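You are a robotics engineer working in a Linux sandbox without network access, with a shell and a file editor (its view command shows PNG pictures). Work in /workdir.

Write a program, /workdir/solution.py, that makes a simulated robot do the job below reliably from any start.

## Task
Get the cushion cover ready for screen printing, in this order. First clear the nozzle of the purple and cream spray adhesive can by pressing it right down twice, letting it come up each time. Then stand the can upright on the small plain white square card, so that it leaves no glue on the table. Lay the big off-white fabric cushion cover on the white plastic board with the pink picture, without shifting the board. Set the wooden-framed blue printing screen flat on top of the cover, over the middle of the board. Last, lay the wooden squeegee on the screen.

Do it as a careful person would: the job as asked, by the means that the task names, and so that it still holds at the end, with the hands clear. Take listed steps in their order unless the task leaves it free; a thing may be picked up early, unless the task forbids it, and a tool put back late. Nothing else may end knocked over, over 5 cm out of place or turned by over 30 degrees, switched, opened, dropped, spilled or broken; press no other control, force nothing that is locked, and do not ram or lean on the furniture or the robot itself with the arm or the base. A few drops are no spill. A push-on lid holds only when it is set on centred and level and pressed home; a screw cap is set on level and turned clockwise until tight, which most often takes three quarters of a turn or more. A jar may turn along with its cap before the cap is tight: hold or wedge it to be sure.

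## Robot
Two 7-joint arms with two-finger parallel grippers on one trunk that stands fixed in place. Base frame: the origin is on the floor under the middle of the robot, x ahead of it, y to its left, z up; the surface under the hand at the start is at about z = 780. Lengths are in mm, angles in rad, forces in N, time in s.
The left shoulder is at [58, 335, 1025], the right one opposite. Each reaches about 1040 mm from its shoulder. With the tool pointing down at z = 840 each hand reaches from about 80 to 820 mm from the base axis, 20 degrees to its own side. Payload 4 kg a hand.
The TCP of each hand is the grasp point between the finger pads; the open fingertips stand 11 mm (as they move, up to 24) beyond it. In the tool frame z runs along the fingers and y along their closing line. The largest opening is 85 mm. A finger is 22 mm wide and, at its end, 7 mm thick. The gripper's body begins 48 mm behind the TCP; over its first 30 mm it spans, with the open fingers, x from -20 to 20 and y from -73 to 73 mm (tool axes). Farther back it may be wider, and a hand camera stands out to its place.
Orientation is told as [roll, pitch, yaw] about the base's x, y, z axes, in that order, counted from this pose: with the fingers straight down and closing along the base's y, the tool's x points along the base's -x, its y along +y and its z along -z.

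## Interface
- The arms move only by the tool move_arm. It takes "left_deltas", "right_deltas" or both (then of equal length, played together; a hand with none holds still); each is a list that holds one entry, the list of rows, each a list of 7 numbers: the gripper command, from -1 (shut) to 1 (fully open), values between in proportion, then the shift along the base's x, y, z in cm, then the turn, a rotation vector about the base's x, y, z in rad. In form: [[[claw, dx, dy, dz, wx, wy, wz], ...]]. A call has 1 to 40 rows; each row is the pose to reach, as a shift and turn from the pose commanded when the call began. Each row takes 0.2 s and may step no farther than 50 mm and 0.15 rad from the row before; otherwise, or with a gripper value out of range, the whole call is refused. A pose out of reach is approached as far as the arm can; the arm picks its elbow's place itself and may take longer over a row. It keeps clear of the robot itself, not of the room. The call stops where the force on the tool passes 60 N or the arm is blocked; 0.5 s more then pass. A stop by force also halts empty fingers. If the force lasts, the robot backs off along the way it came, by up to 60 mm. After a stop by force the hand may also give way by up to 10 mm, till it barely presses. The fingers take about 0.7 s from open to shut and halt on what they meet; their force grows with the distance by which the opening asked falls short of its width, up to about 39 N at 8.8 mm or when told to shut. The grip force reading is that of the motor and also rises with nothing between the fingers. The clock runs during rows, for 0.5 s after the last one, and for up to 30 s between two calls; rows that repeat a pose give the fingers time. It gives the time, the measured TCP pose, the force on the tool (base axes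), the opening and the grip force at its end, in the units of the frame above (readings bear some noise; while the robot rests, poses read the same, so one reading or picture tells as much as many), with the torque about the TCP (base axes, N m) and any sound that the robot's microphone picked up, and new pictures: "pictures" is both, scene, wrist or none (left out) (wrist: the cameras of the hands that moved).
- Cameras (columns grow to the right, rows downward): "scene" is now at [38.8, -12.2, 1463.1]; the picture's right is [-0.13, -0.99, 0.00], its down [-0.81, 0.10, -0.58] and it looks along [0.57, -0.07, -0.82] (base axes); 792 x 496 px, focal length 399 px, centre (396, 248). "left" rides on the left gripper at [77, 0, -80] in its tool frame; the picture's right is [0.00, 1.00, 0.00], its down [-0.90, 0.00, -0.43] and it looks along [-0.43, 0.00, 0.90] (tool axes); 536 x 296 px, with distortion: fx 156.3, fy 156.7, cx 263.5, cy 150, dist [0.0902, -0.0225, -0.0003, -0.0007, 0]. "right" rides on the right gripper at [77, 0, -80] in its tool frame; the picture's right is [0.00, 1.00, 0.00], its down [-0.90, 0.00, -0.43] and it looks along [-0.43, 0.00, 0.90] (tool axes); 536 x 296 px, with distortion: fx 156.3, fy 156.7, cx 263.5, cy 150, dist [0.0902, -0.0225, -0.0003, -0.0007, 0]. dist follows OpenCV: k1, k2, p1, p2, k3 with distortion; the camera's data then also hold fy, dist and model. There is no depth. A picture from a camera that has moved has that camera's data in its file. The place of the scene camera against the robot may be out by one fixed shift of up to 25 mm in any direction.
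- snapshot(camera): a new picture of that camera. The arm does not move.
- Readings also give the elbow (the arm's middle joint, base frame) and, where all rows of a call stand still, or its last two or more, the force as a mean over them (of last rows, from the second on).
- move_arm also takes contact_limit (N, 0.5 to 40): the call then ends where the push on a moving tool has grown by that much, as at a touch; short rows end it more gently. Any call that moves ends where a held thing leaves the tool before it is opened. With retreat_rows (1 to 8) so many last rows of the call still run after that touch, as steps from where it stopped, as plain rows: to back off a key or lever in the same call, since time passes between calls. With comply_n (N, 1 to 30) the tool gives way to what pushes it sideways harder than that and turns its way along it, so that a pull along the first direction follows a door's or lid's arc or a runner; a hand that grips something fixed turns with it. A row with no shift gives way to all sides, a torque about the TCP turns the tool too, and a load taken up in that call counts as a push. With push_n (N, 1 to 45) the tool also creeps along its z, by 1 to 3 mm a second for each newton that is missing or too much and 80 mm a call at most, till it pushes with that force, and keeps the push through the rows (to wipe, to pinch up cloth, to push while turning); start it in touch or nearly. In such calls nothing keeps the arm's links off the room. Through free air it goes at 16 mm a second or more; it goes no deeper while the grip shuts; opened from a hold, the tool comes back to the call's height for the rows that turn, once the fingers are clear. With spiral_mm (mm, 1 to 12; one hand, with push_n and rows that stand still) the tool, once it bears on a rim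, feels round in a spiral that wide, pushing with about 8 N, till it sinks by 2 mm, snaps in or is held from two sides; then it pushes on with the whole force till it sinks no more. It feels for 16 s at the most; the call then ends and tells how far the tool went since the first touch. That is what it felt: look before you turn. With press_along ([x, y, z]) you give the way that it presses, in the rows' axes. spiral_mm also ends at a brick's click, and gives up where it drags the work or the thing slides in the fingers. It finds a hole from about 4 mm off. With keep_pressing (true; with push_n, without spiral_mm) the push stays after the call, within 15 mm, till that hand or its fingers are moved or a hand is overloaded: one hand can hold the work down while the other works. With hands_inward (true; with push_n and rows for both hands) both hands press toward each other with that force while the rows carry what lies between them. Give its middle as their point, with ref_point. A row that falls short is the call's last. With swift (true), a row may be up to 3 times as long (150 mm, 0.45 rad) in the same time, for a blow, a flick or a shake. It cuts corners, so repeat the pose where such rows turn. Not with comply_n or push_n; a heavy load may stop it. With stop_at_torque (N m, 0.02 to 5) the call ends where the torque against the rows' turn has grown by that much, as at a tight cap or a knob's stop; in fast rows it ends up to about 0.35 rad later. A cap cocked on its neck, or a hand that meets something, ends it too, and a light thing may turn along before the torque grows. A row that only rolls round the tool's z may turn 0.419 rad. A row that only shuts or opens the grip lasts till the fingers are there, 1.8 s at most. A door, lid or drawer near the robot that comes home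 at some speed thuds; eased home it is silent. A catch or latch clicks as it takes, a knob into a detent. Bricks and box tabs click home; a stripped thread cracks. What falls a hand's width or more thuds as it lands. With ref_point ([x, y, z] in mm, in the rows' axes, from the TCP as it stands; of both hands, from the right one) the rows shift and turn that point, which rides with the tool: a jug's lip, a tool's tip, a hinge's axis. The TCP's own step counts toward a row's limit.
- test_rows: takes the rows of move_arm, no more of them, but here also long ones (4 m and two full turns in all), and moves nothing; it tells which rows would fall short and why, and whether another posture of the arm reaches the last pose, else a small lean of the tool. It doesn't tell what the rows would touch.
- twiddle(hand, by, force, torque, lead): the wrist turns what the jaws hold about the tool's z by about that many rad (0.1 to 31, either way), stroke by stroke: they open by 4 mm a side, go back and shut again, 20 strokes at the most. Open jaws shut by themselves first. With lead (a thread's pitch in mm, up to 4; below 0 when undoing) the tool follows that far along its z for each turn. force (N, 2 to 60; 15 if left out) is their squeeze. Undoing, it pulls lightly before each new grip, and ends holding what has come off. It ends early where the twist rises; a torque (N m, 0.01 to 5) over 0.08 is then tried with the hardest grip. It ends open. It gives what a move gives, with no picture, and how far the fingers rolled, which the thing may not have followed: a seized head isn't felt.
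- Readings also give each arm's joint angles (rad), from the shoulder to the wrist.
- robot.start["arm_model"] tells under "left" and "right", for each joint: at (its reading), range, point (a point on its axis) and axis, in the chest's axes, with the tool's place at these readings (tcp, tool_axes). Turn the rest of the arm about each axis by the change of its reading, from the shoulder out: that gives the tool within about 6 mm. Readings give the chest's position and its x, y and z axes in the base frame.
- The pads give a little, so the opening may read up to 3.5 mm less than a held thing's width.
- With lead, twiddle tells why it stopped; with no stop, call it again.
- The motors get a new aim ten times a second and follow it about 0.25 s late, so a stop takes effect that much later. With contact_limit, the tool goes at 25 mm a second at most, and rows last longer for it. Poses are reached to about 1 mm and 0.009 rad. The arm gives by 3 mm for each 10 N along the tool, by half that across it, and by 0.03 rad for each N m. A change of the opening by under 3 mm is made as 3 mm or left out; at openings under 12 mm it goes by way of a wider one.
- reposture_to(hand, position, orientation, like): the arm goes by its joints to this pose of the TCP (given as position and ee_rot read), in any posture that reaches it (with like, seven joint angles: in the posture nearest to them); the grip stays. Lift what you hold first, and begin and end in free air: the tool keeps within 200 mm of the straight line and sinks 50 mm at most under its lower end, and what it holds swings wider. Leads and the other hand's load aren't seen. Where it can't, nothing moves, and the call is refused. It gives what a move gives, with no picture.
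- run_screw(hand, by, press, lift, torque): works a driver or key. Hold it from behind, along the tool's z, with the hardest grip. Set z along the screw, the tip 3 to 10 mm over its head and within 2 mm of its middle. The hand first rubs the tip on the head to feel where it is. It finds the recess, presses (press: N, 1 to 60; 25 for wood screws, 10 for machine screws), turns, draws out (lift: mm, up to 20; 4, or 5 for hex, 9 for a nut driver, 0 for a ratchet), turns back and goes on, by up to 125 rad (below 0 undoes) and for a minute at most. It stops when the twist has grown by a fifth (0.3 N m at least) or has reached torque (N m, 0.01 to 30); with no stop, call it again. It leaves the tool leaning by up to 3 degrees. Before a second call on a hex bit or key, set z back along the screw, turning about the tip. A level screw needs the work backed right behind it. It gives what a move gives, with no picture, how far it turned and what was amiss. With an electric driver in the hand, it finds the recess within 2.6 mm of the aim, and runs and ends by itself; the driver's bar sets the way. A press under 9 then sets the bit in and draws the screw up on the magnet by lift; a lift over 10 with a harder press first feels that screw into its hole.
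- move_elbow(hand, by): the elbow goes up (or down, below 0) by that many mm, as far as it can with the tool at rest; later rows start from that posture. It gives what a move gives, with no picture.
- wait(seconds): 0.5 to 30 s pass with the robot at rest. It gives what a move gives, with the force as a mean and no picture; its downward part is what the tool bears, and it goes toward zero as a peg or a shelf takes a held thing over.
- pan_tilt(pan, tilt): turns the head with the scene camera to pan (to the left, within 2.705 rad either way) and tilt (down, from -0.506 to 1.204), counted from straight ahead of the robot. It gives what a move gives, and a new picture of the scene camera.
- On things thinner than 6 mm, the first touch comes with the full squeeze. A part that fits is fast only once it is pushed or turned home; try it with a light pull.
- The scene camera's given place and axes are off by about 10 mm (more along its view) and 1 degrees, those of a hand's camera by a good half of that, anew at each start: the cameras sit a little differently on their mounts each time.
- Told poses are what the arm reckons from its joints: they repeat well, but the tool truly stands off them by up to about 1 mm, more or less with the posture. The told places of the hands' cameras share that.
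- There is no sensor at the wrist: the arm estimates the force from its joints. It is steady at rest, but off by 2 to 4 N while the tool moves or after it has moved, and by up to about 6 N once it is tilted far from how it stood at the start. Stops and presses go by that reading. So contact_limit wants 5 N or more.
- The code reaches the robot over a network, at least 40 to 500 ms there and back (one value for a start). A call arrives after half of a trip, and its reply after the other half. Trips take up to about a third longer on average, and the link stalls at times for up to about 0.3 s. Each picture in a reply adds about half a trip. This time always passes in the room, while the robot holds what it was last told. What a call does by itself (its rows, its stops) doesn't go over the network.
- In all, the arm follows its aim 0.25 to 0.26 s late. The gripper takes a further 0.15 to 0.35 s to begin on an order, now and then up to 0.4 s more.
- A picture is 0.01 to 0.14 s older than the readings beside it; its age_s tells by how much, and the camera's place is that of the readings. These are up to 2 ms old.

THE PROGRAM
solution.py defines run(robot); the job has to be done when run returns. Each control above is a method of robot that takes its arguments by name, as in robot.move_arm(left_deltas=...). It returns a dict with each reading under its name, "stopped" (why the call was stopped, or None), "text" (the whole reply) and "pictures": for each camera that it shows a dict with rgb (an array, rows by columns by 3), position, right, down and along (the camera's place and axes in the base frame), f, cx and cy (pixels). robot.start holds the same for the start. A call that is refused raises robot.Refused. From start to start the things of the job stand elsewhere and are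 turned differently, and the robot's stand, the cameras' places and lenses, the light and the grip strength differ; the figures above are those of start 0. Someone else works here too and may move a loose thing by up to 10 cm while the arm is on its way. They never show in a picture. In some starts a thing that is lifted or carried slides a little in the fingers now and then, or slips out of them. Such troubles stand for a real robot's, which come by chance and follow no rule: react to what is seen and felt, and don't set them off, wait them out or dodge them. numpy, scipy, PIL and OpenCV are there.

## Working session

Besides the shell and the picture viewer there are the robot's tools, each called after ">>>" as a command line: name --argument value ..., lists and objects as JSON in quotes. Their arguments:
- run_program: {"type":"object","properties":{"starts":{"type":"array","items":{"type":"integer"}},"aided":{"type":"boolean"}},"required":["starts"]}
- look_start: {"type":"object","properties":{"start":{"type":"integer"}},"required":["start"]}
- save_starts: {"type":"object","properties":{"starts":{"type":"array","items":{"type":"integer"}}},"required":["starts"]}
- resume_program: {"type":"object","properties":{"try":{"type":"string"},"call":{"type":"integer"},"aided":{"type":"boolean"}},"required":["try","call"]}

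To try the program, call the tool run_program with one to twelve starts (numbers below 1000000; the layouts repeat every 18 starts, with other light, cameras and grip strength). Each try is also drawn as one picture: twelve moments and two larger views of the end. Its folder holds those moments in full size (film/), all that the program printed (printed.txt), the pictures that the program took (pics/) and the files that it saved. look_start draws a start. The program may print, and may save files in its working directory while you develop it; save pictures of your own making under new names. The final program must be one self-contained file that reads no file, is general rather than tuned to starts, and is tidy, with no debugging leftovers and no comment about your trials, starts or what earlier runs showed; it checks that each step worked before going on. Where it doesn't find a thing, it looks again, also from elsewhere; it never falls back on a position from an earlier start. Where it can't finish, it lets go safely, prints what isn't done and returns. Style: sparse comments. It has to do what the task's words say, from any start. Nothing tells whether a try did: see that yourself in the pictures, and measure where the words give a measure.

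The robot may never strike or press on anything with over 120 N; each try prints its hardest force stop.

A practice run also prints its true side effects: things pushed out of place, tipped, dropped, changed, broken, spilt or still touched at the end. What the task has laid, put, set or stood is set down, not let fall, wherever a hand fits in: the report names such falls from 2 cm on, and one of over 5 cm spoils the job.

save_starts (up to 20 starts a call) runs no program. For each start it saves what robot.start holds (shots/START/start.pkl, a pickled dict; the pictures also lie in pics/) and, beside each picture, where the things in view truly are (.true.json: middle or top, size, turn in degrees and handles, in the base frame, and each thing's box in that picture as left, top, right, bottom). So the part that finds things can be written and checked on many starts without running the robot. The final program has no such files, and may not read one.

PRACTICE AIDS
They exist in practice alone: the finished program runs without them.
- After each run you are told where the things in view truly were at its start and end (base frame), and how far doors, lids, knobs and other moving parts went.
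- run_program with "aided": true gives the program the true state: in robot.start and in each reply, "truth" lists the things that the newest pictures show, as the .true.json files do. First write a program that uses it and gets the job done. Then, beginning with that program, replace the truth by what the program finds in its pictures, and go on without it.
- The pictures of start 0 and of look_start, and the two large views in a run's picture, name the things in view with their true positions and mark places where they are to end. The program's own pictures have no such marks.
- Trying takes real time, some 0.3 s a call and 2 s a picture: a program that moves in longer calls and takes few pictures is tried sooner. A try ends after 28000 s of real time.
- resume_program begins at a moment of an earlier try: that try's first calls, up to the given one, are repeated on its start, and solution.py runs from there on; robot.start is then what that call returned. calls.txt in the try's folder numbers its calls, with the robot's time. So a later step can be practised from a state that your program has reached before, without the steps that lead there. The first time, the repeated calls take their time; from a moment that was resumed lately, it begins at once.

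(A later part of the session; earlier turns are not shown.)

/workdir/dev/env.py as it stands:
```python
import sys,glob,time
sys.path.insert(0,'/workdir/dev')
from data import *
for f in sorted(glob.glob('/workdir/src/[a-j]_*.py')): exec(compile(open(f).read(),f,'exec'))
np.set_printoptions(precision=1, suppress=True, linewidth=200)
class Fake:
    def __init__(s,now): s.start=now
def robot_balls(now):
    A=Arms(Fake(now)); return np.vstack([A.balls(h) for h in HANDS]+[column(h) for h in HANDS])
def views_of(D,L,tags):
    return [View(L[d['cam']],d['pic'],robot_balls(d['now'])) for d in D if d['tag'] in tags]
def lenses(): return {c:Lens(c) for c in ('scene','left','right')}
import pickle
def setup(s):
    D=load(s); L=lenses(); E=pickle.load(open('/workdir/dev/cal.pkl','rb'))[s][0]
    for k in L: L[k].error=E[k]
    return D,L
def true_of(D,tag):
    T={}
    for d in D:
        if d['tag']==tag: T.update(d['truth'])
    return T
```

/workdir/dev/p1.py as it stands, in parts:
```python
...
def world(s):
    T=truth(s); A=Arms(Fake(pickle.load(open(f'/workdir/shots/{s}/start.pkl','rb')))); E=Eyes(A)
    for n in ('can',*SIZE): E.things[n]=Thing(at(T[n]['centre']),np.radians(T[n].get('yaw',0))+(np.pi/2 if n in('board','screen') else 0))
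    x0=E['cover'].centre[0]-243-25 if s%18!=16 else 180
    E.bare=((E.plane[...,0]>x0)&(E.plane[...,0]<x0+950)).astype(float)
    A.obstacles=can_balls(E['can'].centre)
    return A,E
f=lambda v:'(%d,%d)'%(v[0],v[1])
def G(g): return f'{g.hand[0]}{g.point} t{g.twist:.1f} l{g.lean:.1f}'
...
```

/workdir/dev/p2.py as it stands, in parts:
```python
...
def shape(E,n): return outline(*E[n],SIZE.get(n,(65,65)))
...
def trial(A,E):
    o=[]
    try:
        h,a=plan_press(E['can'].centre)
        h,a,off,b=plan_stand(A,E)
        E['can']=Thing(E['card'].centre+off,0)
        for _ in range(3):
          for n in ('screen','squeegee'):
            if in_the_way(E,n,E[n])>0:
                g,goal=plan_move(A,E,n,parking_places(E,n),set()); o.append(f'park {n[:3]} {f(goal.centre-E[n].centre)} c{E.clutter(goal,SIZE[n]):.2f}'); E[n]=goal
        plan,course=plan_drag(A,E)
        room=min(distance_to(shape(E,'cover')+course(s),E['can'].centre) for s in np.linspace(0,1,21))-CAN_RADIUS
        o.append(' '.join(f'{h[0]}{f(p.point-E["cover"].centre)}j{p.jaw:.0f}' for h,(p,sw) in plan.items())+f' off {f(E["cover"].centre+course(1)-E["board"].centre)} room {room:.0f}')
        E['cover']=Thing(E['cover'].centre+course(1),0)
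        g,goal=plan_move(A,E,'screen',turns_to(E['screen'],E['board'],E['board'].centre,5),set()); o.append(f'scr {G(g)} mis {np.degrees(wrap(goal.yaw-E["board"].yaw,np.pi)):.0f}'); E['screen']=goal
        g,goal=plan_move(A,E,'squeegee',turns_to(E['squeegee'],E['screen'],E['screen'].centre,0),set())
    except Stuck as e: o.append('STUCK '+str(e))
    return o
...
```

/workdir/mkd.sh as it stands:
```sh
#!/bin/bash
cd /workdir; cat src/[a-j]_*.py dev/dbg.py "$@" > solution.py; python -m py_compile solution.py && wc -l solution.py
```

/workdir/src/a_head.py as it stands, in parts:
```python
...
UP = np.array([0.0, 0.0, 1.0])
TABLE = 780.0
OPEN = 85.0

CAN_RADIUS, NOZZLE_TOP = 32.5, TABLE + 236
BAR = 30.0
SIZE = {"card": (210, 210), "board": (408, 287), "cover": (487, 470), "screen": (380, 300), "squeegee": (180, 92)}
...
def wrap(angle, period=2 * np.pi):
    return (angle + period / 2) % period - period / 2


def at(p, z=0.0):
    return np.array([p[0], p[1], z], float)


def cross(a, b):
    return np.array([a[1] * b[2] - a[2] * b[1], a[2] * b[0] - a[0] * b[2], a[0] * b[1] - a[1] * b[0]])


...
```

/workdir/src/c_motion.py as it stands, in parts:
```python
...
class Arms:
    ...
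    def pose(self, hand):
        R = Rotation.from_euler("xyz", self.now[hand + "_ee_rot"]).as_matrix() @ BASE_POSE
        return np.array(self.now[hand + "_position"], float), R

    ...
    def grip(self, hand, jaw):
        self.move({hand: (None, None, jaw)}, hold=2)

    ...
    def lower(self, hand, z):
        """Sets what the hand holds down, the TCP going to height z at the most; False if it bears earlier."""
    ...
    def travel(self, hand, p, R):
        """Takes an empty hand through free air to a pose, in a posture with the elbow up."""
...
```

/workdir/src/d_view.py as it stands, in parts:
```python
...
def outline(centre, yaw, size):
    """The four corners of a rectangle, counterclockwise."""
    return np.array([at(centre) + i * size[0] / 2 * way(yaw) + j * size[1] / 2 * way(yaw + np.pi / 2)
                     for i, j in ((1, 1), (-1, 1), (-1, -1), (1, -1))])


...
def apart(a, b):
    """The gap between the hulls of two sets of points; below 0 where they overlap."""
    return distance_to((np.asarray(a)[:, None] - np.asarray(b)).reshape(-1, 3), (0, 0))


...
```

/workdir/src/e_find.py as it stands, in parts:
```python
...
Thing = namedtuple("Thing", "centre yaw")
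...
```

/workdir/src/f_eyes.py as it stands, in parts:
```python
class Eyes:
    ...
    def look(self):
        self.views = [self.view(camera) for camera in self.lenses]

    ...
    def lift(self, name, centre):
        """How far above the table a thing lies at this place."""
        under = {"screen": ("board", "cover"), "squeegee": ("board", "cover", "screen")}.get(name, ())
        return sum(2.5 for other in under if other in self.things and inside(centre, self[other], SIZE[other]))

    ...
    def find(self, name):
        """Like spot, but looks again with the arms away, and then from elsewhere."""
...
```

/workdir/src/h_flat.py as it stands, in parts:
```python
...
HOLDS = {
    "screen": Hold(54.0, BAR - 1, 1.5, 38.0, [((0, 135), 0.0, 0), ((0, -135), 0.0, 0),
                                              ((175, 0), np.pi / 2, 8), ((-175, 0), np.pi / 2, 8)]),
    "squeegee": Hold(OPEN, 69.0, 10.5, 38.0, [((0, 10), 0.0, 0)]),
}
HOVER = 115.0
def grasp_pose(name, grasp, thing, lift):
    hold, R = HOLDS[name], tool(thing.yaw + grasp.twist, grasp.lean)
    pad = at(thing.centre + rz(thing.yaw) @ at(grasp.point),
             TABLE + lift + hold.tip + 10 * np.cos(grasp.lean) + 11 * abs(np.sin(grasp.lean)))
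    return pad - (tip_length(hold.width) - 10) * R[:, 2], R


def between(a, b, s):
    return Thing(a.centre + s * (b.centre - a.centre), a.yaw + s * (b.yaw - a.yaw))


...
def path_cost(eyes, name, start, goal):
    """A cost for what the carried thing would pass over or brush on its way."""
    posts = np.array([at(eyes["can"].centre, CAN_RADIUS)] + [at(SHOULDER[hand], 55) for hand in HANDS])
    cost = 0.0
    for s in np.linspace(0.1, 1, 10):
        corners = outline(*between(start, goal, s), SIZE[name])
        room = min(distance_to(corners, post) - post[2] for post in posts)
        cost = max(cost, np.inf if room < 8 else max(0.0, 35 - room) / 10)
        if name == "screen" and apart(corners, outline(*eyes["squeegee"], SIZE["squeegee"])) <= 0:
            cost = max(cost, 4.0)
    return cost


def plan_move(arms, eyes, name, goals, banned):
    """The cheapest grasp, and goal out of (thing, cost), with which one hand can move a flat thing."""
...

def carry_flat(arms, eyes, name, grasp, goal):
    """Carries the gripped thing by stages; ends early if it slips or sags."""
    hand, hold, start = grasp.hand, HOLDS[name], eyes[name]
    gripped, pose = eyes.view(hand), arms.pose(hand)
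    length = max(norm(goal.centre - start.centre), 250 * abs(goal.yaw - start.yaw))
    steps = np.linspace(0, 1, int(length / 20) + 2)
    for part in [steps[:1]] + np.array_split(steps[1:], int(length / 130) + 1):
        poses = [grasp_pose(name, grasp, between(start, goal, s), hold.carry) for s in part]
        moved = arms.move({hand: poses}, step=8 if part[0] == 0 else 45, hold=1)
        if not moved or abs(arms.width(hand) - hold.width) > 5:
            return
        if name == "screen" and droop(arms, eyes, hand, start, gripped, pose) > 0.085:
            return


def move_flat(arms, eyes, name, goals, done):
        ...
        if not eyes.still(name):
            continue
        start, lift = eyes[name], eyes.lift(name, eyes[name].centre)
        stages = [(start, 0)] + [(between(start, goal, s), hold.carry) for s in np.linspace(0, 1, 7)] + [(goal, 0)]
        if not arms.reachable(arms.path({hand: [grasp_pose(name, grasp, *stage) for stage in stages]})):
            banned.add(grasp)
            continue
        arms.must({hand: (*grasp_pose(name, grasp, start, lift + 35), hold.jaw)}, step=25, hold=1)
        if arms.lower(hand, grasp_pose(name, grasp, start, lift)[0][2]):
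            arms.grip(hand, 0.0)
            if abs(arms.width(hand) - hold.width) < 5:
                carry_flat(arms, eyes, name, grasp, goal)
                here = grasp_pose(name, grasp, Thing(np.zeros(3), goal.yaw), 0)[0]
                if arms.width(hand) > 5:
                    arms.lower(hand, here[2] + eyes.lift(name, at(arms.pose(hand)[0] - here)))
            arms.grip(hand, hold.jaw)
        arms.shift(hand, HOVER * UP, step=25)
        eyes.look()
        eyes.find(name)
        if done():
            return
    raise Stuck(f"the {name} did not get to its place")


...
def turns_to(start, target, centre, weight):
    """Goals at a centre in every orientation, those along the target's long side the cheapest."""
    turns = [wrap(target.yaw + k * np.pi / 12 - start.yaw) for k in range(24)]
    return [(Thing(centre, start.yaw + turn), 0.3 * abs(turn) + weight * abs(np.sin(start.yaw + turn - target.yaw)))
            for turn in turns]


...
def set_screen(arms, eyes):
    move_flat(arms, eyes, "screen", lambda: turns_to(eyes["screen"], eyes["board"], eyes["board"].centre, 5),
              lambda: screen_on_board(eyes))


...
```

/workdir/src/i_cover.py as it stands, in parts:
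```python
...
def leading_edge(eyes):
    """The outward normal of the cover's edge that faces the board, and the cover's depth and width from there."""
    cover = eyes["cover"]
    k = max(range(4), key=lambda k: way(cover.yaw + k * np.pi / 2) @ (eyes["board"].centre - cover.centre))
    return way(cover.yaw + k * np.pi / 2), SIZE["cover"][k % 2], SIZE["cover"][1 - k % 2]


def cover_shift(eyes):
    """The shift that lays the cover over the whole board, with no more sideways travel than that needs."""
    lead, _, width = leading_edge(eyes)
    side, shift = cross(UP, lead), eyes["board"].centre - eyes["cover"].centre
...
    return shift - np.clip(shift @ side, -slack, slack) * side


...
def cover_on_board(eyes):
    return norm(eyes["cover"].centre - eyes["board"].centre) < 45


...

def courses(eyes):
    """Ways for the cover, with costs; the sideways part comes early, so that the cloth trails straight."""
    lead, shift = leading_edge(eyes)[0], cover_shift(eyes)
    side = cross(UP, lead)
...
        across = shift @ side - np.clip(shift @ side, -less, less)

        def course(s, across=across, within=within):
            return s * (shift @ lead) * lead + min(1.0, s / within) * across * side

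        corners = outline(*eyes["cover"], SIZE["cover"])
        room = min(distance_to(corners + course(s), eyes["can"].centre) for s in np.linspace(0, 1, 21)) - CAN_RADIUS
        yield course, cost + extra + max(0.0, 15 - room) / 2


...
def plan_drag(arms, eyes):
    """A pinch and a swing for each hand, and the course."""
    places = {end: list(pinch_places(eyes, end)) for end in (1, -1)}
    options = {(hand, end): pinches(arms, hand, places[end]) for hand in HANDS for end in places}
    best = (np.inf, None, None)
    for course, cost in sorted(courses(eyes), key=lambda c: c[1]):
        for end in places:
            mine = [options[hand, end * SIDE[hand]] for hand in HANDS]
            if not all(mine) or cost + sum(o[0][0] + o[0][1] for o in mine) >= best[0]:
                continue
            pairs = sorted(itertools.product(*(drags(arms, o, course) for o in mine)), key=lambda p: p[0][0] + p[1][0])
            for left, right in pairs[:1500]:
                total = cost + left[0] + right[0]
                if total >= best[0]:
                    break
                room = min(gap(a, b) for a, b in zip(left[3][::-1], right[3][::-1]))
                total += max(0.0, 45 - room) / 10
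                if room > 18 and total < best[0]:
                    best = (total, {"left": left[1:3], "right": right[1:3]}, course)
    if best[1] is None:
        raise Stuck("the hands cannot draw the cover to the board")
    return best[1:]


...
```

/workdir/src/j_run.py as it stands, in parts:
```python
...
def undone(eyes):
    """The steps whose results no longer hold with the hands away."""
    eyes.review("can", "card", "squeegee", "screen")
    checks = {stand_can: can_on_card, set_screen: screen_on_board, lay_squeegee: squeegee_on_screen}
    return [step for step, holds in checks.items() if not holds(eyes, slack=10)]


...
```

```bash
cd /workdir && python dev/sum.py 015 | sed -E 's/[0-9]+ spot card -> None  ; //g; s/STOP stopped in row [0-9]+ //g; s/F\[[^]]*\]//g' | cut -c1-900; for s in 133 216 219 220 221 226 229 230 232 250 224 231; do echo -n "$s" $(grep "play 11 " runs/015_start$s/trace.txt | grep -v STOP | grep -o -E "[lr]\[[^]]*\] F\[[^]]*\] w[0-9.]+" | sed -E 's/\[[^]]*\] F\[[^]]*\] w//') $(grep -B1 "spot screen" runs/015_start$s/trace.txt | tail -2 | head -1 | cut -d'(' -f2) "; "; done; wc -l /tmp/p2.txt; grep -c STUCK /tmp/p2.txt; grep STUCK /tmp/p2.txt | cut -c1-200
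```

```text
== 133 (L7) T368 g30 droop0.07 el1194 press1 stand1 move5 drag1 | 
   243 pinch w2.7 w2.1 True ; drawn 1.00 w2.7 w1.2
== 216 (L0) T352 g34 droop0.04 el1188 press1 stand1 move4 drag1 | 
   238 pinch w2.5 w4.0 True ; drawn 1.00 w2.5 w3.7
== 219 (L3) T288 g43 droop0.06 el1196 press1 stand1 move4 drag1 | 
   181 pinch w2.4 w2.8 True ; drawn 1.00 w2.4 w2.8
== 220 (L4) T324 g45 droop0.01 el1201 press1 stand1 move4 drag1 | 
   216 pinch w2.5 w2.5 True ; drawn 1.00 w2.5 w2.5 ; 231   play 10 l[552. 332. 890.]  w30.2 el1375 ..STOP short  g0
== 221 (L5) T285 g25 droop0.03 el1174 press1 stand1 move3 drag1 | 
   180 pinch w3.2 w3.2 True ; drawn 1.00 w3.2 w3.2
== 224 (L8) T312 g23 droop0.05 el1202 press1 stand1 move3 drag1 | 
   200 pinch w2.8 w3.1 True ; drawn 1.00 w2.5 w2.8
== 226 (L10) T317 g42 droop0.06 el1214 press1 stand1 move5 drag1 | 
   104   play 5 l[375. 641. 842.]  w0.0 el1379 er..(left hand): the held thing left the tool; the comman  g31 ; 215 pinch w2.3 w2.7 True ; drawn 1.00 w2.3 w2.7
== 229 (L13) T318 g46 droop0.08 el1164 press1 stand1 move4 drag1 | 
   140   play 8 l[600. 691. 813.]  w28.0 el1239 e..(left hand): the force on the tool changed by as much  g45 ; 142   play 2 l[601. 691. 813.]  w28.0 el1240 e..(left hand): the force on the tool changed by as much  g45 ; 142 lower left 805.13 -> False  ; 215 pinch w2.8 w2.8 True ; drawn 1.00 w2.8 w2.5
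== 230 (L14) T324 g36 droop0.10 el1189 press1 stand1 move5 drag1 | 
   201 pinch w2.4 w2.8 True ; drawn 1.00 w2.4 w2.8
== 231 (L15) T366 g22 droop0.15 el1197 press1 stand1 move8 drag1 | 
   67   play 7 r[ 978. -256.  925.]  w64.1 el1200..(right hand): the force on the tool changed by as muc  g20 ; 68 lower right 917.00 -> False  ; 193 pinch w2.9 w4.1 True ; drawn 1.00 w2.9 w3.6 ; 242   play 7 l[501. 332. 843.]  w0.0 el1379 er..(left hand): the held thing left the tool; the comman  g16 ; 263   play 8 l[460.  72. 814.]  w28.1 el1349 e..(left hand): the force on the tool changed by as much  g21 ; 264   play 2 l[460.  72. 814.]  w28.1 el1349 e..(left hand): the force on the tool changed by as much  g21 ; 264 lower left 805.13 -> False  ; 330   play 7 l[436.  16. 845.]  w58.3 el1362 e..(left hand): the held thing left the tool; the comman  g2 ; 331   play 7 l[436.  16. 845.]  w32.4 el1361 e..(left hand): the force on the tool changed by as much  g21 ; 331 lower left 814.61 -> False  ; 356   play 7 r[351. -63. 822.]  w50.9 el1389 e..(right hand): the held thing left the tool; 
== 232 (L16) T280 g22 droop0.04 el1105 press1 stand1 move4 drag1 | 
   178 pinch w11.2 w2.9 True ; drawn 1.00 w10.8 w2.4
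== 250 (L16) T352 g25 droop0.10 el1046 press1 stand1 move5 drag1 | 
   235 pinch w5.3 w2.8 True ; drawn 1.00 w4.8 w2.5 ; 336   play 7 r[896. 129. 846.]  w0.0 el1120 er..(right hand): the held thing left the tool; the comma  g19
133 l2.7 r2.1 0.56 ; 216 l2.5 r4.0 0.58 ; 219 l2.4 r2.8 0.54 ; 220 l2.5 r2.5 0.50 ; 221 l3.2 r3.2 0.56 ; 226 l2.3 r2.7 0.59 ; 229 l2.8 r2.8 0.55 ; 230 l2.4 r2.8 0.63 ; 232 l11.2 r2.9 0.53 ; 250 l5.3 r2.8 0.51 ; 224 l2.8 r3.1 0.55 ; 231 l2.9 r4.1 0.63 ; 95 /tmp/p2.txt
3
13 L13 squeegee(76,-52) r0 1s park scr (0,155) c0.00 | STUCK no hand can take the squeegee where it has to go
31 L13 squeegee(80,22) r5 1s park scr (0,155) c0.00 | STUCK no hand can take the squeegee where it has to go
88 L16 board(9,-84) r3 6s park scr (-46,-173) c0.00 | park squ (-130,0) c0.00 | STUCK the hands cannot draw the cover to the board
```

View /workdir/runs/015_start220/film/11_325s.png

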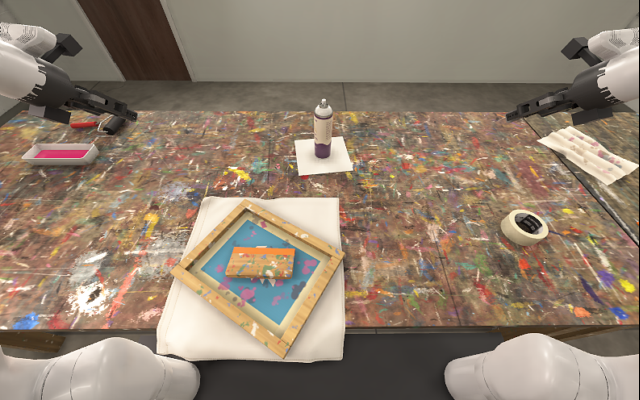

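```bash
cd /workdir && f(){ grep -v -E "^[0-9]+ (search)" runs/015_start$1/trace.txt | awk -v a=$2 -v b=$3 '$1>=a && $1<=b' | cut -c1-150; }; echo 231; f 231 300 366 | sed -E 's/STOP stopped in row [0-9]+ //g'; echo 220; grep -E "plan_|spot screen" runs/015_start220/trace.txt | cut -c1-200; f 220 225 240
```

```text
231
301   play 3 r[361.  71. 811.] F[-0. -2. -1.] w53.5 el1339 err 0   g0
302   play 5 r[360.  71. 925.] F[-1.  1. -0.] w53.5 el1381 err 2   g0
302 spot screen -> (359,-64,-0) 
302 plan_move  -> ((left (0 10) 3.14 0.00) (359,-64,90)) 
309   swing r[ 520. -450. 1150.] F[ 1. -1. -1.] w53.5 el1445 dq0.19 by1.83 in6.8 
311   play 3 r[ 520. -450. 1150.] F[ 1. -1. -1.] w85.2 el1445 err 0   g0
315   swing l[726. 286. 922.] F[2. 2. 1.] w85.2 el1253 dq0.02 by1.05 in3.5 
315 spot squeegee -> (734,286,90) 
315 reachable  -> True 
317   play 5 l[724. 286. 842.] F[-2.  1.  1.] w85.2 el1237 err 1   g0
319   play 7 l[724. 286. 808.] F[-3. -1.  0.] w85.2 el1224 err 1   g0
319 lower left 807.11 -> True 
321   play 3 l[724. 286. 808.] F[-3. -1.  0.] w68.9 el1225 err 0   g21
323   play 6 l[724. 286. 844.] F[-1.  1. -1.] w68.9 el1238 err 1   g21
325   play 8 l[623. 191. 846.] F[ 1.  0. -1.] w67.9 el1311 err 1   g19
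328   play 8 l[523.  98. 845.] F[0. 1. 1.] w67.9 el1348 err 0   g19
330   play 7 l[436.  16. 845.] F[-2.  1.  2.] w58.3 el1362 err 0 (left hand): the held thing left the tool; the comman  g2
331   play 7 l[436.  16. 845.] F[-2.  1. -0.] w32.4 el1361 err 30 (left hand): the force on the tool changed by as much  g21
331 lower left 814.61 -> False 
333   play 3 l[436.  16. 845.] F[-2.  1.  1.] w85.2 el1361 err 1   g0
334   play 5 l[436.  17. 960.] F[-1.  3. -0.] w85.2 el1395 err 1   g0
334 spot squeegee -> (468,16,87) 
334 plan_move  -> ((right (0 10) 0.00 0.00) (359,-64,90)) 
340   swing l[ 520.  450. 1150.] F[-2.  0. -0.] w85.2 el1445 dq0.19 by1.19 in5.4 
343   swing r[458.  17. 922.] F[-0. -1. -1.] w85.2 el1367 dq0.04 by1.08 in3.5 
343 spot squeegee -> (469,14,87) 
343 reachable  -> True 
345   play 4 r[459.  14. 849.] F[-0. -1. -2.] w85.2 el1345 err 1   g0
347   play 7 r[460.  14. 819.] F[ 0. -0.  4.] w85.9 el1333 err 5   g1
347 lower right 814.61 -> True 
349   play 3 r[459.  16. 825.] F[-4. -1. 12.] w71.5 el1338 err 11   g20
351   play 5 r[460.  16. 846.] F[-0.  1. -1.] w69.6 el1343 err 1   g21
353   play 5 r[396. -31. 845.] F[-2. -2. -2.] w69.6 el1377 err 1   g20
354   play 4 r[350. -64. 846.] F[ 1. -0. -2.] w69.6 el1398 err 1   g21
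356   play 7 r[351. -63. 822.] F[-4.  0. 11.] w50.9 el1389 err 8 (right hand): the held thing left the tool; the comma  g9
358   play 2 r[350. -64. 827.] F[-1. -1.  4.] w35.3 el1391 err 12 (right hand): the force on the tool changed by as muc  g2
358 lower right 814.61 -> False 
360   play 3 r[350. -64. 827.] F[ 1.  0. -2.] w85.2 el1392 err 1   g0
362   play 5 r[350. -64. 940.] F[0. 0. 0.] w85.2 el1425 err 3   g0
362 spot squeegee -> (378,-66,90) 
366   swing r[ 520. -451. 1150.] F[ 0. -1.  0.] w85.2 el1445 dq0.21 by1.20 in4.5 
366 spot can -> (978,-256,0) 
366 spot card -> (1009,-261,4) 
366 spot squeegee -> (378,-63,90) 
366 spot screen -> (364,-63,-1) 
220
25 spot screen -> (307,646,102) 
25 plan_press  -> (right 0.61) 
60 plan_stand  -> (right 0.61 (0.00 0.00 0.00) 0.41) 
101 spot screen -> (307,646,102) 
101 plan_move  -> ((left (0 -135) 0.00 0.00) (321,699,102)) 
113 spot screen -> (309,648,102) 
132 spot screen -> (322,701,101) 
132 plan_move  -> ((left (0 10) 0.00 0.00) (716,467,90)) 
166 spot screen -> (320,700,101) 
166 plan_drag  -> ({l:((left [ 646. -115.    0.] [1. 1. 0.] 69.00 -0.78 0.18) [0. 0. 0.]) r:((right [ 222. -114.    0.] [-1.  1.  0.] 69.00 0.78 0.00) [0. 1. 0.])} ) 30s
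244 plan_move  -> ((left (0 -135) 0.00 0.00) (331,170,59)) 
252 spot screen -> (322,702,101) 
281 spot screen -> (333,171,58) 
281 plan_move  -> ((left (0 10) 3.14 0.00) (333,171,88)) 
324 spot screen -> (331,172,58) 
225   play 5 l[552. 372. 844.] F[-1. -2. -0.] w2.5 el1357 r[144. 366. 849.] F[-1. -1. -1.] w2.5 el1218 err 6 0   g45
225 draw_cover  -> 1.00 
226   play 4 l[550. 372. 809.] F[-1. -2.  2.] w2.5 el1341 r[144. 367. 820.] F[ 0.  0. -0.] w2.5 el1203 err 5 0   g44
230   play 8 l[575. 397. 880.] F[-1.  1. -1.] w30.2 el1356 r[143. 366. 890.] F[ 1.  0. -2.] w30.2 el1238 err 5 1   g0
231   play 10 l[552. 332. 890.] F[-0.  1.  0.] w30.2 el1375 r[143. 345. 895.] F[-0.  0. -2.] w30.2 el1257 err 327 342 STOP short  g0
234   swing l[ 520.  450. 1150.] F[-1. -1.  0.] w30.2 el1445 dq0.08 by0.65 in2.6 
236   play 3 l[ 520.  450. 1150.] F[-1.  0.  1.] w85.3 el1445 err 0   g0
239   swing r[ 554.    6. 1040.] F[-0.  3.  0.] w30.2 el1391 dq0.02 by0.78 in3.1 
```

```bash
cd /workdir && cat > /tmp/t2.py <<'E'
__name__='x'
exec(open('/workdir/dev/p1.py').read())
A,E=world(4)
E['can']=Thing(np.array([807.,-10,0]),0); E['squeegee']=Thing(np.array([716.,467,0]),np.radians(90)); E['screen']=Thing(np.array([322.,701,0]),np.radians(101))
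for w in (5,8,12,30):
    g,goal=plan_move(A,E,'screen',turns_to(E['screen'],E['board'],E['board'].centre,w),set()); print(w,G(g),np.degrees(goal.yaw))
for goal,c in turns_to(E['screen'],E['board'],E['board'].centre,5): print('%.0f:%.1f'%(np.degrees(goal.yaw),path_cost(E,'screen',E['screen'],goal)),end=' ')
E
OMP_NUM_THREADS=1 python /tmp/t2.py; cat /tmp/p2.txt | wc -l; grep STUCK /tmp/p2.txt | cut -c1-200; grep -o "mis -\?[0-9]*" /tmp/p2.txt | tr -d - | sort | uniq -c; grep -E "room -|room [0-9] |room 1[0-9] " /tmp/p2.txt | cut -c1-220
```

```text
5 l(0, -135) t0.0 l0.0 58.99999999999999
8 l(0, -135) t0.0 l0.0 -31.000000000000032
12 l(0, -135) t0.0 l0.0 -31.000000000000032
30 l(0, -135) t0.0 l0.0 -31.000000000000032
-1:inf 14:inf 29:inf 44:1.7 59:0.0 74:0.0 89:0.0 104:0.9 119:inf 134:inf 149:inf 164:inf 179:inf 194:inf 209:inf 224:inf 239:inf 254:inf 269:inf -76:inf -61:1.8 -46:1.2 -31:1.5 -16:inf 100
13 L13 squeegee(76,-52) r0 1s park scr (0,155) c0.00 | STUCK no hand can take the squeegee where it has to go
31 L13 squeegee(80,22) r5 1s park scr (0,155) c0.00 | STUCK no hand can take the squeegee where it has to go
88 L16 board(9,-84) r3 6s park scr (-46,-173) c0.00 | park squ (-130,0) c0.00 | STUCK the hands cannot draw the cover to the board
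     82 mis 0
      8 mis 15
      3 mis 30
      4 mis 45
```

```bash
cd /workdir && pkill -f dev/p2.py; cat > /tmp/t2.py <<'E'
__name__='x'
exec(open('/workdir/dev/p1.py').read())
for s in range(18):
    A,E=world(s); c=E['cover'].centre; k=-1 if s==16 else 1
    print(s,f(c),' '.join('%s%s%d'%(n[:3],f(k*(E[n].centre-c)),np.degrees(wrap(E[n].yaw,np.pi))) for n in ('board','screen','can','card','squeegee')))
E
OMP_NUM_THREADS=1 python /tmp/t2.py
```

```text
0 (483,-464) boa(-37,416)-11 scr(-84,810)89 can(301,519)67 car(500,404)-74 squ(207,708)-90
1 (433,-364) boa(-38,413)-6 scr(33,1023)-6 can(344,354)-16 car(537,229)21 squ(207,708)-90
2 (433,-364) boa(-87,424)4 scr(-33,864)-81 can(300,358)80 car(454,165)-4 squ(207,708)-90
3 (433,-514) boa(-80,507)58 scr(-59,1008)-81 can(317,609)-80 car(560,357)-12 squ(207,708)-90
4 (433,-314) boa(-102,485)-1 scr(-127,961)-78 can(364,502)25 car(372,305)-82 squ(207,708)-90
5 (483,-414) boa(5,398)-4 scr(-83,982)67 can(391,571)-65 car(504,372)61 squ(207,708)-90
6 (483,-314) boa(13,448)0 scr(-80,879)89 can(367,589)-61 car(379,217)81 squ(207,708)-90
7 (483,-314) boa(13,448)0 scr(-105,867)-65 can(285,495)19 car(460,370)-1 squ(207,708)-90
8 (433,-414) boa(48,428)0 scr(-62,961)5 can(318,415)-90 car(417,5)-12 squ(207,708)-90
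9 (483,-364) boa(46,410)-1 scr(-94,839)-52 can(331,513)68 car(417,251)-21 squ(207,708)-90
10 (433,-364) boa(-97,460)4 scr(-37,798)0 can(487,439)-14 car(265,339)0 squ(207,708)-90
11 (483,-314) boa(13,448)0 scr(-83,913)-14 can(307,474)29 car(377,155)12 squ(207,708)-90
12 (483,-364) boa(13,448)0 scr(-67,777)0 can(284,277)-16 car(526,267)-24 squ(207,708)-90
13 (533,-314) boa(13,448)0 scr(-66,833)-82 can(270,435)5 car(474,304)24 squ(207,708)-90
14 (433,-314) boa(-77,491)0 scr(31,977)0 can(505,448)25 car(486,258)-68 squ(207,708)-90
15 (433,-514) boa(-72,450)0 scr(-87,885)-76 can(343,452)-81 car(576,252)-86 squ(207,708)-90
16 (867,514) boa(-38,393)3 scr(-80,840)-1 can(306,621)-5 car(539,382)29 squ(207,708)-90
17 (433,-364) boa(-29,421)5 scr(-136,862)-86 can(397,349)-8 car(533,186)4 squ(207,708)-90
```

```bash
cd /workdir && python - <<'E'
def sub(f, a, b, n=1):
    s=open(f).read(); assert s.count(a)==n,(f,a,s.count(a)); open(f,'w').write(s.replace(a,b))
sub('src/a_head.py','''OPEN = 85.0
''','''OPEN = 85.0
FRONT = 130.0  # what lies nearer may touch the arms' columns
''')
sub('src/h_flat.py','''def between(a, b, s):
    return Thing(a.centre + s * (b.centre - a.centre), a.yaw + s * (b.yaw - a.yaw))
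''','''def between(name, a, b, s):
    """A fraction s of the way from a to b, bowing out where it would pass close to the robot."""
    centre, yaw = a.centre + s * (b.centre - a.centre), a.yaw + s * (b.yaw - a.yaw)
    bow = np.clip(FRONT + 25 - outline(centre, yaw, SIZE[name])[:, 0].min(), 0, 500 * min(s, 1 - s))
    return Thing(centre + [bow, 0, 0], yaw)
''')
sub('src/h_flat.py','between(start, goal, s)','between(name, start, goal, s)',4)
sub('src/h_flat.py','''        if arms.lower(hand, grasp_pose(name, grasp, start, lift)[0][2]):
            arms.grip(hand, 0.0)
            if abs(arms.width(hand) - hold.width) < 5:
                carry_flat(arms, eyes, name, grasp, goal)
                here = grasp_pose(name, grasp, Thing(np.zeros(3), goal.yaw), 0)[0]
                if arms.width(hand) > 5:
                    arms.lower(hand, here[2] + eyes.lift(name, at(arms.pose(hand)[0] - here)))
            arms.grip(hand, hold.jaw)
        arms.shift(hand, HOVER * UP, step=25)
        eyes.look()
        eyes.find(name)
        if done():
            return
''','''        if not arms.lower(hand, grasp_pose(name, grasp, start, lift)[0][2]):
            arms.shift(hand, 2 * UP)
        arms.grip(hand, 0.0)
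        if holds(arms, hand, name):
            carry_flat(arms, eyes, name, grasp, goal)
        set_down = holds(arms, hand, name)
        if arms.width(hand) > 5:
            offset = grasp_pose(name, grasp, Thing(np.zeros(3), goal.yaw), 0)[0]
            arms.lower(hand, offset[2] + eyes.lift(name, at(arms.pose(hand)[0] - offset)))
        arms.grip(hand, hold.jaw)
        arms.shift(hand, HOVER * UP, step=25)
        eyes.look()
        eyes.find(name)
        if set_down and done():
            return
''')
sub('src/h_flat.py','''        if not moved or abs(arms.width(hand) - hold.width) > 5:
            return
''','''        if not moved or not holds(arms, hand, name):
            return
''')
sub('src/h_flat.py','''def carry_flat(arms, eyes, name, grasp, goal):''','''def holds(arms, hand, name):
    return abs(arms.width(hand) - HOLDS[name].width) < 5


def carry_flat(arms, eyes, name, grasp, goal):''')
sub('src/j_run.py','''for step, holds in checks.items() if not holds(eyes, slack=10)]''','''for step, check in checks.items() if not check(eyes, slack=10)]''')
sub('src/h_flat.py','eyes["board"].centre, 5),','eyes["board"].centre, 8),')
sub('src/i_cover.py','''def cover_shift(eyes):
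    """The shift that lays the cover over the whole board, with no more sideways travel than that needs."""
    lead, _, width = leading_edge(eyes)
    side, shift = cross(UP, lead), eyes["board"].centre - eyes["cover"].centre
    slack = np.clip((width - np.ptp(outline(*eyes["board"], SIZE["board"]) @ side)) / 2 - 8, 0, 10)
    return shift - np.clip(shift @ side, -slack, slack) * side
''','''def cover_shift(eyes, slack=8.0):
    """The shift that lays the cover over the board but clear of the robot, sparing `slack` of sideways travel."""
    side, shift = cross(UP, leading_edge(eyes)[0]), eyes["board"].centre - eyes["cover"].centre
    nearest = (outline(*eyes["cover"], SIZE["cover"]) + shift)[:, 0].min()
    spared = -np.clip(shift @ side, -slack, slack) * side
    return shift + spared + [max(0.0, min(FRONT - nearest, 45) - spared[0]) * (nearest + spared[0] < FRONT), 0, 0]
''')
sub('src/i_cover.py','eyes["board"].centre) < 45','eyes["board"].centre) < 55')
sub('src/i_cover.py','''def courses(eyes):
    """Ways for the cover, with costs; the sideways part comes early, so that the cloth trails straight."""
    lead, shift = leading_edge(eyes)[0], cover_shift(eyes)
    side = cross(UP, lead)
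    for (less, cost), (within, extra) in itertools.product(((0, 0), (12, 1), (26, 3.5)), ((0.55, 0), (0.25, 1), (1.0, 1.5))):
        across = shift @ side - np.clip(shift @ side, -less, less)

        def course(s, across=across, within=within):
            return s * (shift @ lead) * lead + min(1.0, s / within) * across * side

        corners = outline(*eyes["cover"], SIZE["cover"])
        room''','''def courses(eyes, share):
    """Ways for a share of the cover's shift, with costs; the sideways part comes early, so the cloth trails straight."""
    lead, corners = leading_edge(eyes)[0], outline(*eyes["cover"], SIZE["cover"])
    slacks, ramps = ((8, 0), (22, 1), (36, 3.5)), ((0.55, 0), (0.25, 1), (1.0, 1.5))
    for (slack, cost), (within, extra) in itertools.product(slacks, ramps):
        def course(s, shift=share * cover_shift(eyes, slack), within=within):
            ahead = (shift @ lead) * lead
            return s * ahead + min(1.0, s / within) * (shift - ahead)

        room''')
sub('src/i_cover.py','''    """A pinch and a swing for each hand, and the course."""''','''    """A pinch and a swing for each hand, and the course: the whole way if the hands reach, else a part."""''')
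sub('src/i_cover.py','''    best = (np.inf, None, None)
    for course, cost in sorted(courses(eyes), key=lambda c: c[1]):
        for end in places:
''','''    best = (np.inf, None, None)
    ways = [(course, cost + extra) for share, extra in ((1, 0), (0.65, 25), (0.35, 50)) for course, cost in courses(eyes, share)]
    for course, cost in sorted(ways, key=lambda c: c[1]):
        for end in places:
''')
E
./mkd.sh; sed -i 's/E\[.board.\].centre,5)/E["board"].centre,8)/' dev/p1.py dev/p2.py
cat > dev/p3.py <<'E'
"""Planners on made-up layouts."""
import sys
_a=sys.argv[1:]; sys.argv=['x']
exec(open('/workdir/dev/p2.py').read())
def made(seed):
    rng=np.random.default_rng(seed); U=rng.uniform; far=seed%4==0
    A,E=world(16 if far else 1); k=-1 if far else 1
    while True:
        c=np.array([rng.choice([767,817,867]),rng.choice([414,464,514,564]),0.]) if far else np.array([rng.choice([433,433,483,483,533,583]),rng.choice([-264,-314,-364,-414,-464,-514]),0.])
        P=lambda x,y,yaw:Thing(c+k*np.array([x,y,0.]),yaw+(k<0)*np.pi)
        E['cover']=P(0,0,0); E['squeegee']=P(207,708,np.pi/2)
        E['board']=P(U(-105,55),U(390,510),U(-.2,.2) if U()<.8 else U(0,3.14)); E['screen']=P(U(-140,40),U(770,1030),U(0,3.14))
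        E['can']=P(U(265,510),U(270,625),0); E['card']=P(U(260,580),U(0,420),U(0,1.57))
        if all(apart(shape(E,a),shape(E,b))>8 for a,b in itertools.combinations(E.things,2)) and 300<E['card'].centre[0]<1012 and 380<E['can'].centre[0]<950 and E['screen'].centre[1]<700 and E['board'].centre[0]<930: break
    x0=c[0]-243 if not far else c[0]+243-950
    E.bare=((E.plane[...,0]>x0)&(E.plane[...,0]<x0+950)).astype(float)
    return A,E,' '.join(n[:3]+f(E[n].centre) for n in ('cover','board','screen','can','card'))+' b%d'%np.degrees(wrap(E['board'].yaw,np.pi))
if _a:
  for seed in (range(int(_a[0]),int(_a[1])) if _a[0]!='-' else map(int,_a[1:])):
    A,E,what=made(seed); t=time.process_time(); o=trial(A,E)
    print(seed,what,f'{time.process_time()-t:.0f}s',' | '.join(o),flush=True)
E
export OMP_NUM_THREADS=1; python dev/p1.py 4 10 16 2>&1 | sed -E 's/press.*\| (l:)/\1/' | cut -c1-250; python dev/p2.py - 88 | cut -c1-250; nohup python dev/p3.py 0 120 > /tmp/p3.txt 2>&1 &
```

```text
1500 solution.py
4 18s l:(211,203) o45 j69 t-45 l0.2>0.0@0 | r:(-211,203) o135 j69 t45 l-0.2>0.7@150 | off (42,0) (-27,121) 17s | scr l(0, 135) t3.1 l0.0 turn -103 mis 0 | sq l(0, 10) t3.1 l0.0 turn -2
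10 12s l:(211,203) o45 j69 t-45 l0.4>0.0@0 | r:(-211,203) o135 j69 t45 l-0.2>0.5@150 | off (37,0) (-27,115) 10s | scr l(0, 135) t3.1 l0.0 turn 4 mis 0 | sq l(0, 10) t3.1 l0.0 turn 3
16 8s l:(93,-190) o-90 j59 t0 l0.7>1.2@-30 | r:(-205,-203) o-45 j51 t45 l0.9>0.3@30 | off (-8,0) (13,-98) 7s | scr r(0, 135) t3.1 l0.8 turn 5 mis 0 | sq l(0, 10) t0.0 l0.8 turn 48
88 L16 board(9,-84) r3 18s park scr (-46,-173) c0.00 | park squ (-130,0) c0.00 | l(93,-190)j69 r(-205,-203)j69 off (-21,167) room 282 | scr r(0, 135) t3.1 l0.8 mis 0
```

```bash
cd /workdir && pkill -f dev/p3.py; python - <<'E'
def sub(f, a, b, n=1):
    s=open(f).read(); assert s.count(a)==n,(f,a,s.count(a)); open(f,'w').write(s.replace(a,b))
sub('src/i_cover.py','''    nearest = (outline(*eyes["cover"], SIZE["cover"]) + shift)[:, 0].min()
    spared = -np.clip(shift @ side, -slack, slack) * side
    return shift + spared + [max(0.0, min(FRONT - nearest, 45) - spared[0]) * (nearest + spared[0] < FRONT), 0, 0]
''','''    shift = shift - np.clip(shift @ side, -slack, slack) * side
    nearest = (outline(*eyes["cover"], SIZE["cover"]) + shift)[:, 0].min()
    return shift + [np.clip(FRONT - nearest, 0, 45 - slack), 0, 0]
''')
sub('dev/p2.py','''        plan,course=plan_drag(A,E)
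        room=''','''        for _ in range(3):
          plan,course=plan_drag(A,E)
          room=''')
sub('dev/p2.py','''        o.append(' '.join(f'{h[0]}''','''          o.append(' '.join(f'{h[0]}''')
sub('dev/p2.py','''        E['cover']=Thing(E['cover'].centre+course(1),0)
''','''          E['cover']=Thing(E['cover'].centre+course(1),E['cover'].yaw)
          if cover_on_board(E): break
''')
E
./mkd.sh; export OMP_NUM_THREADS=1; python dev/p2.py - 88 | cut -c1-350; nohup python dev/p3.py 0 120 > /tmp/p3.txt 2>&1 &
```

```text
1500 solution.py
88 L16 board(9,-84) r3 29s park scr (-46,-173) c0.00 | park squ (-130,0) c0.00 | l(93,-190)j69 r(-205,-203)j69 off (-21,167) room 282 | l(-211,-203)j69 r(61,-203)j59 off (-8,0) room 288 | scr r(0, 135) t3.1 l0.8 mis 0
```

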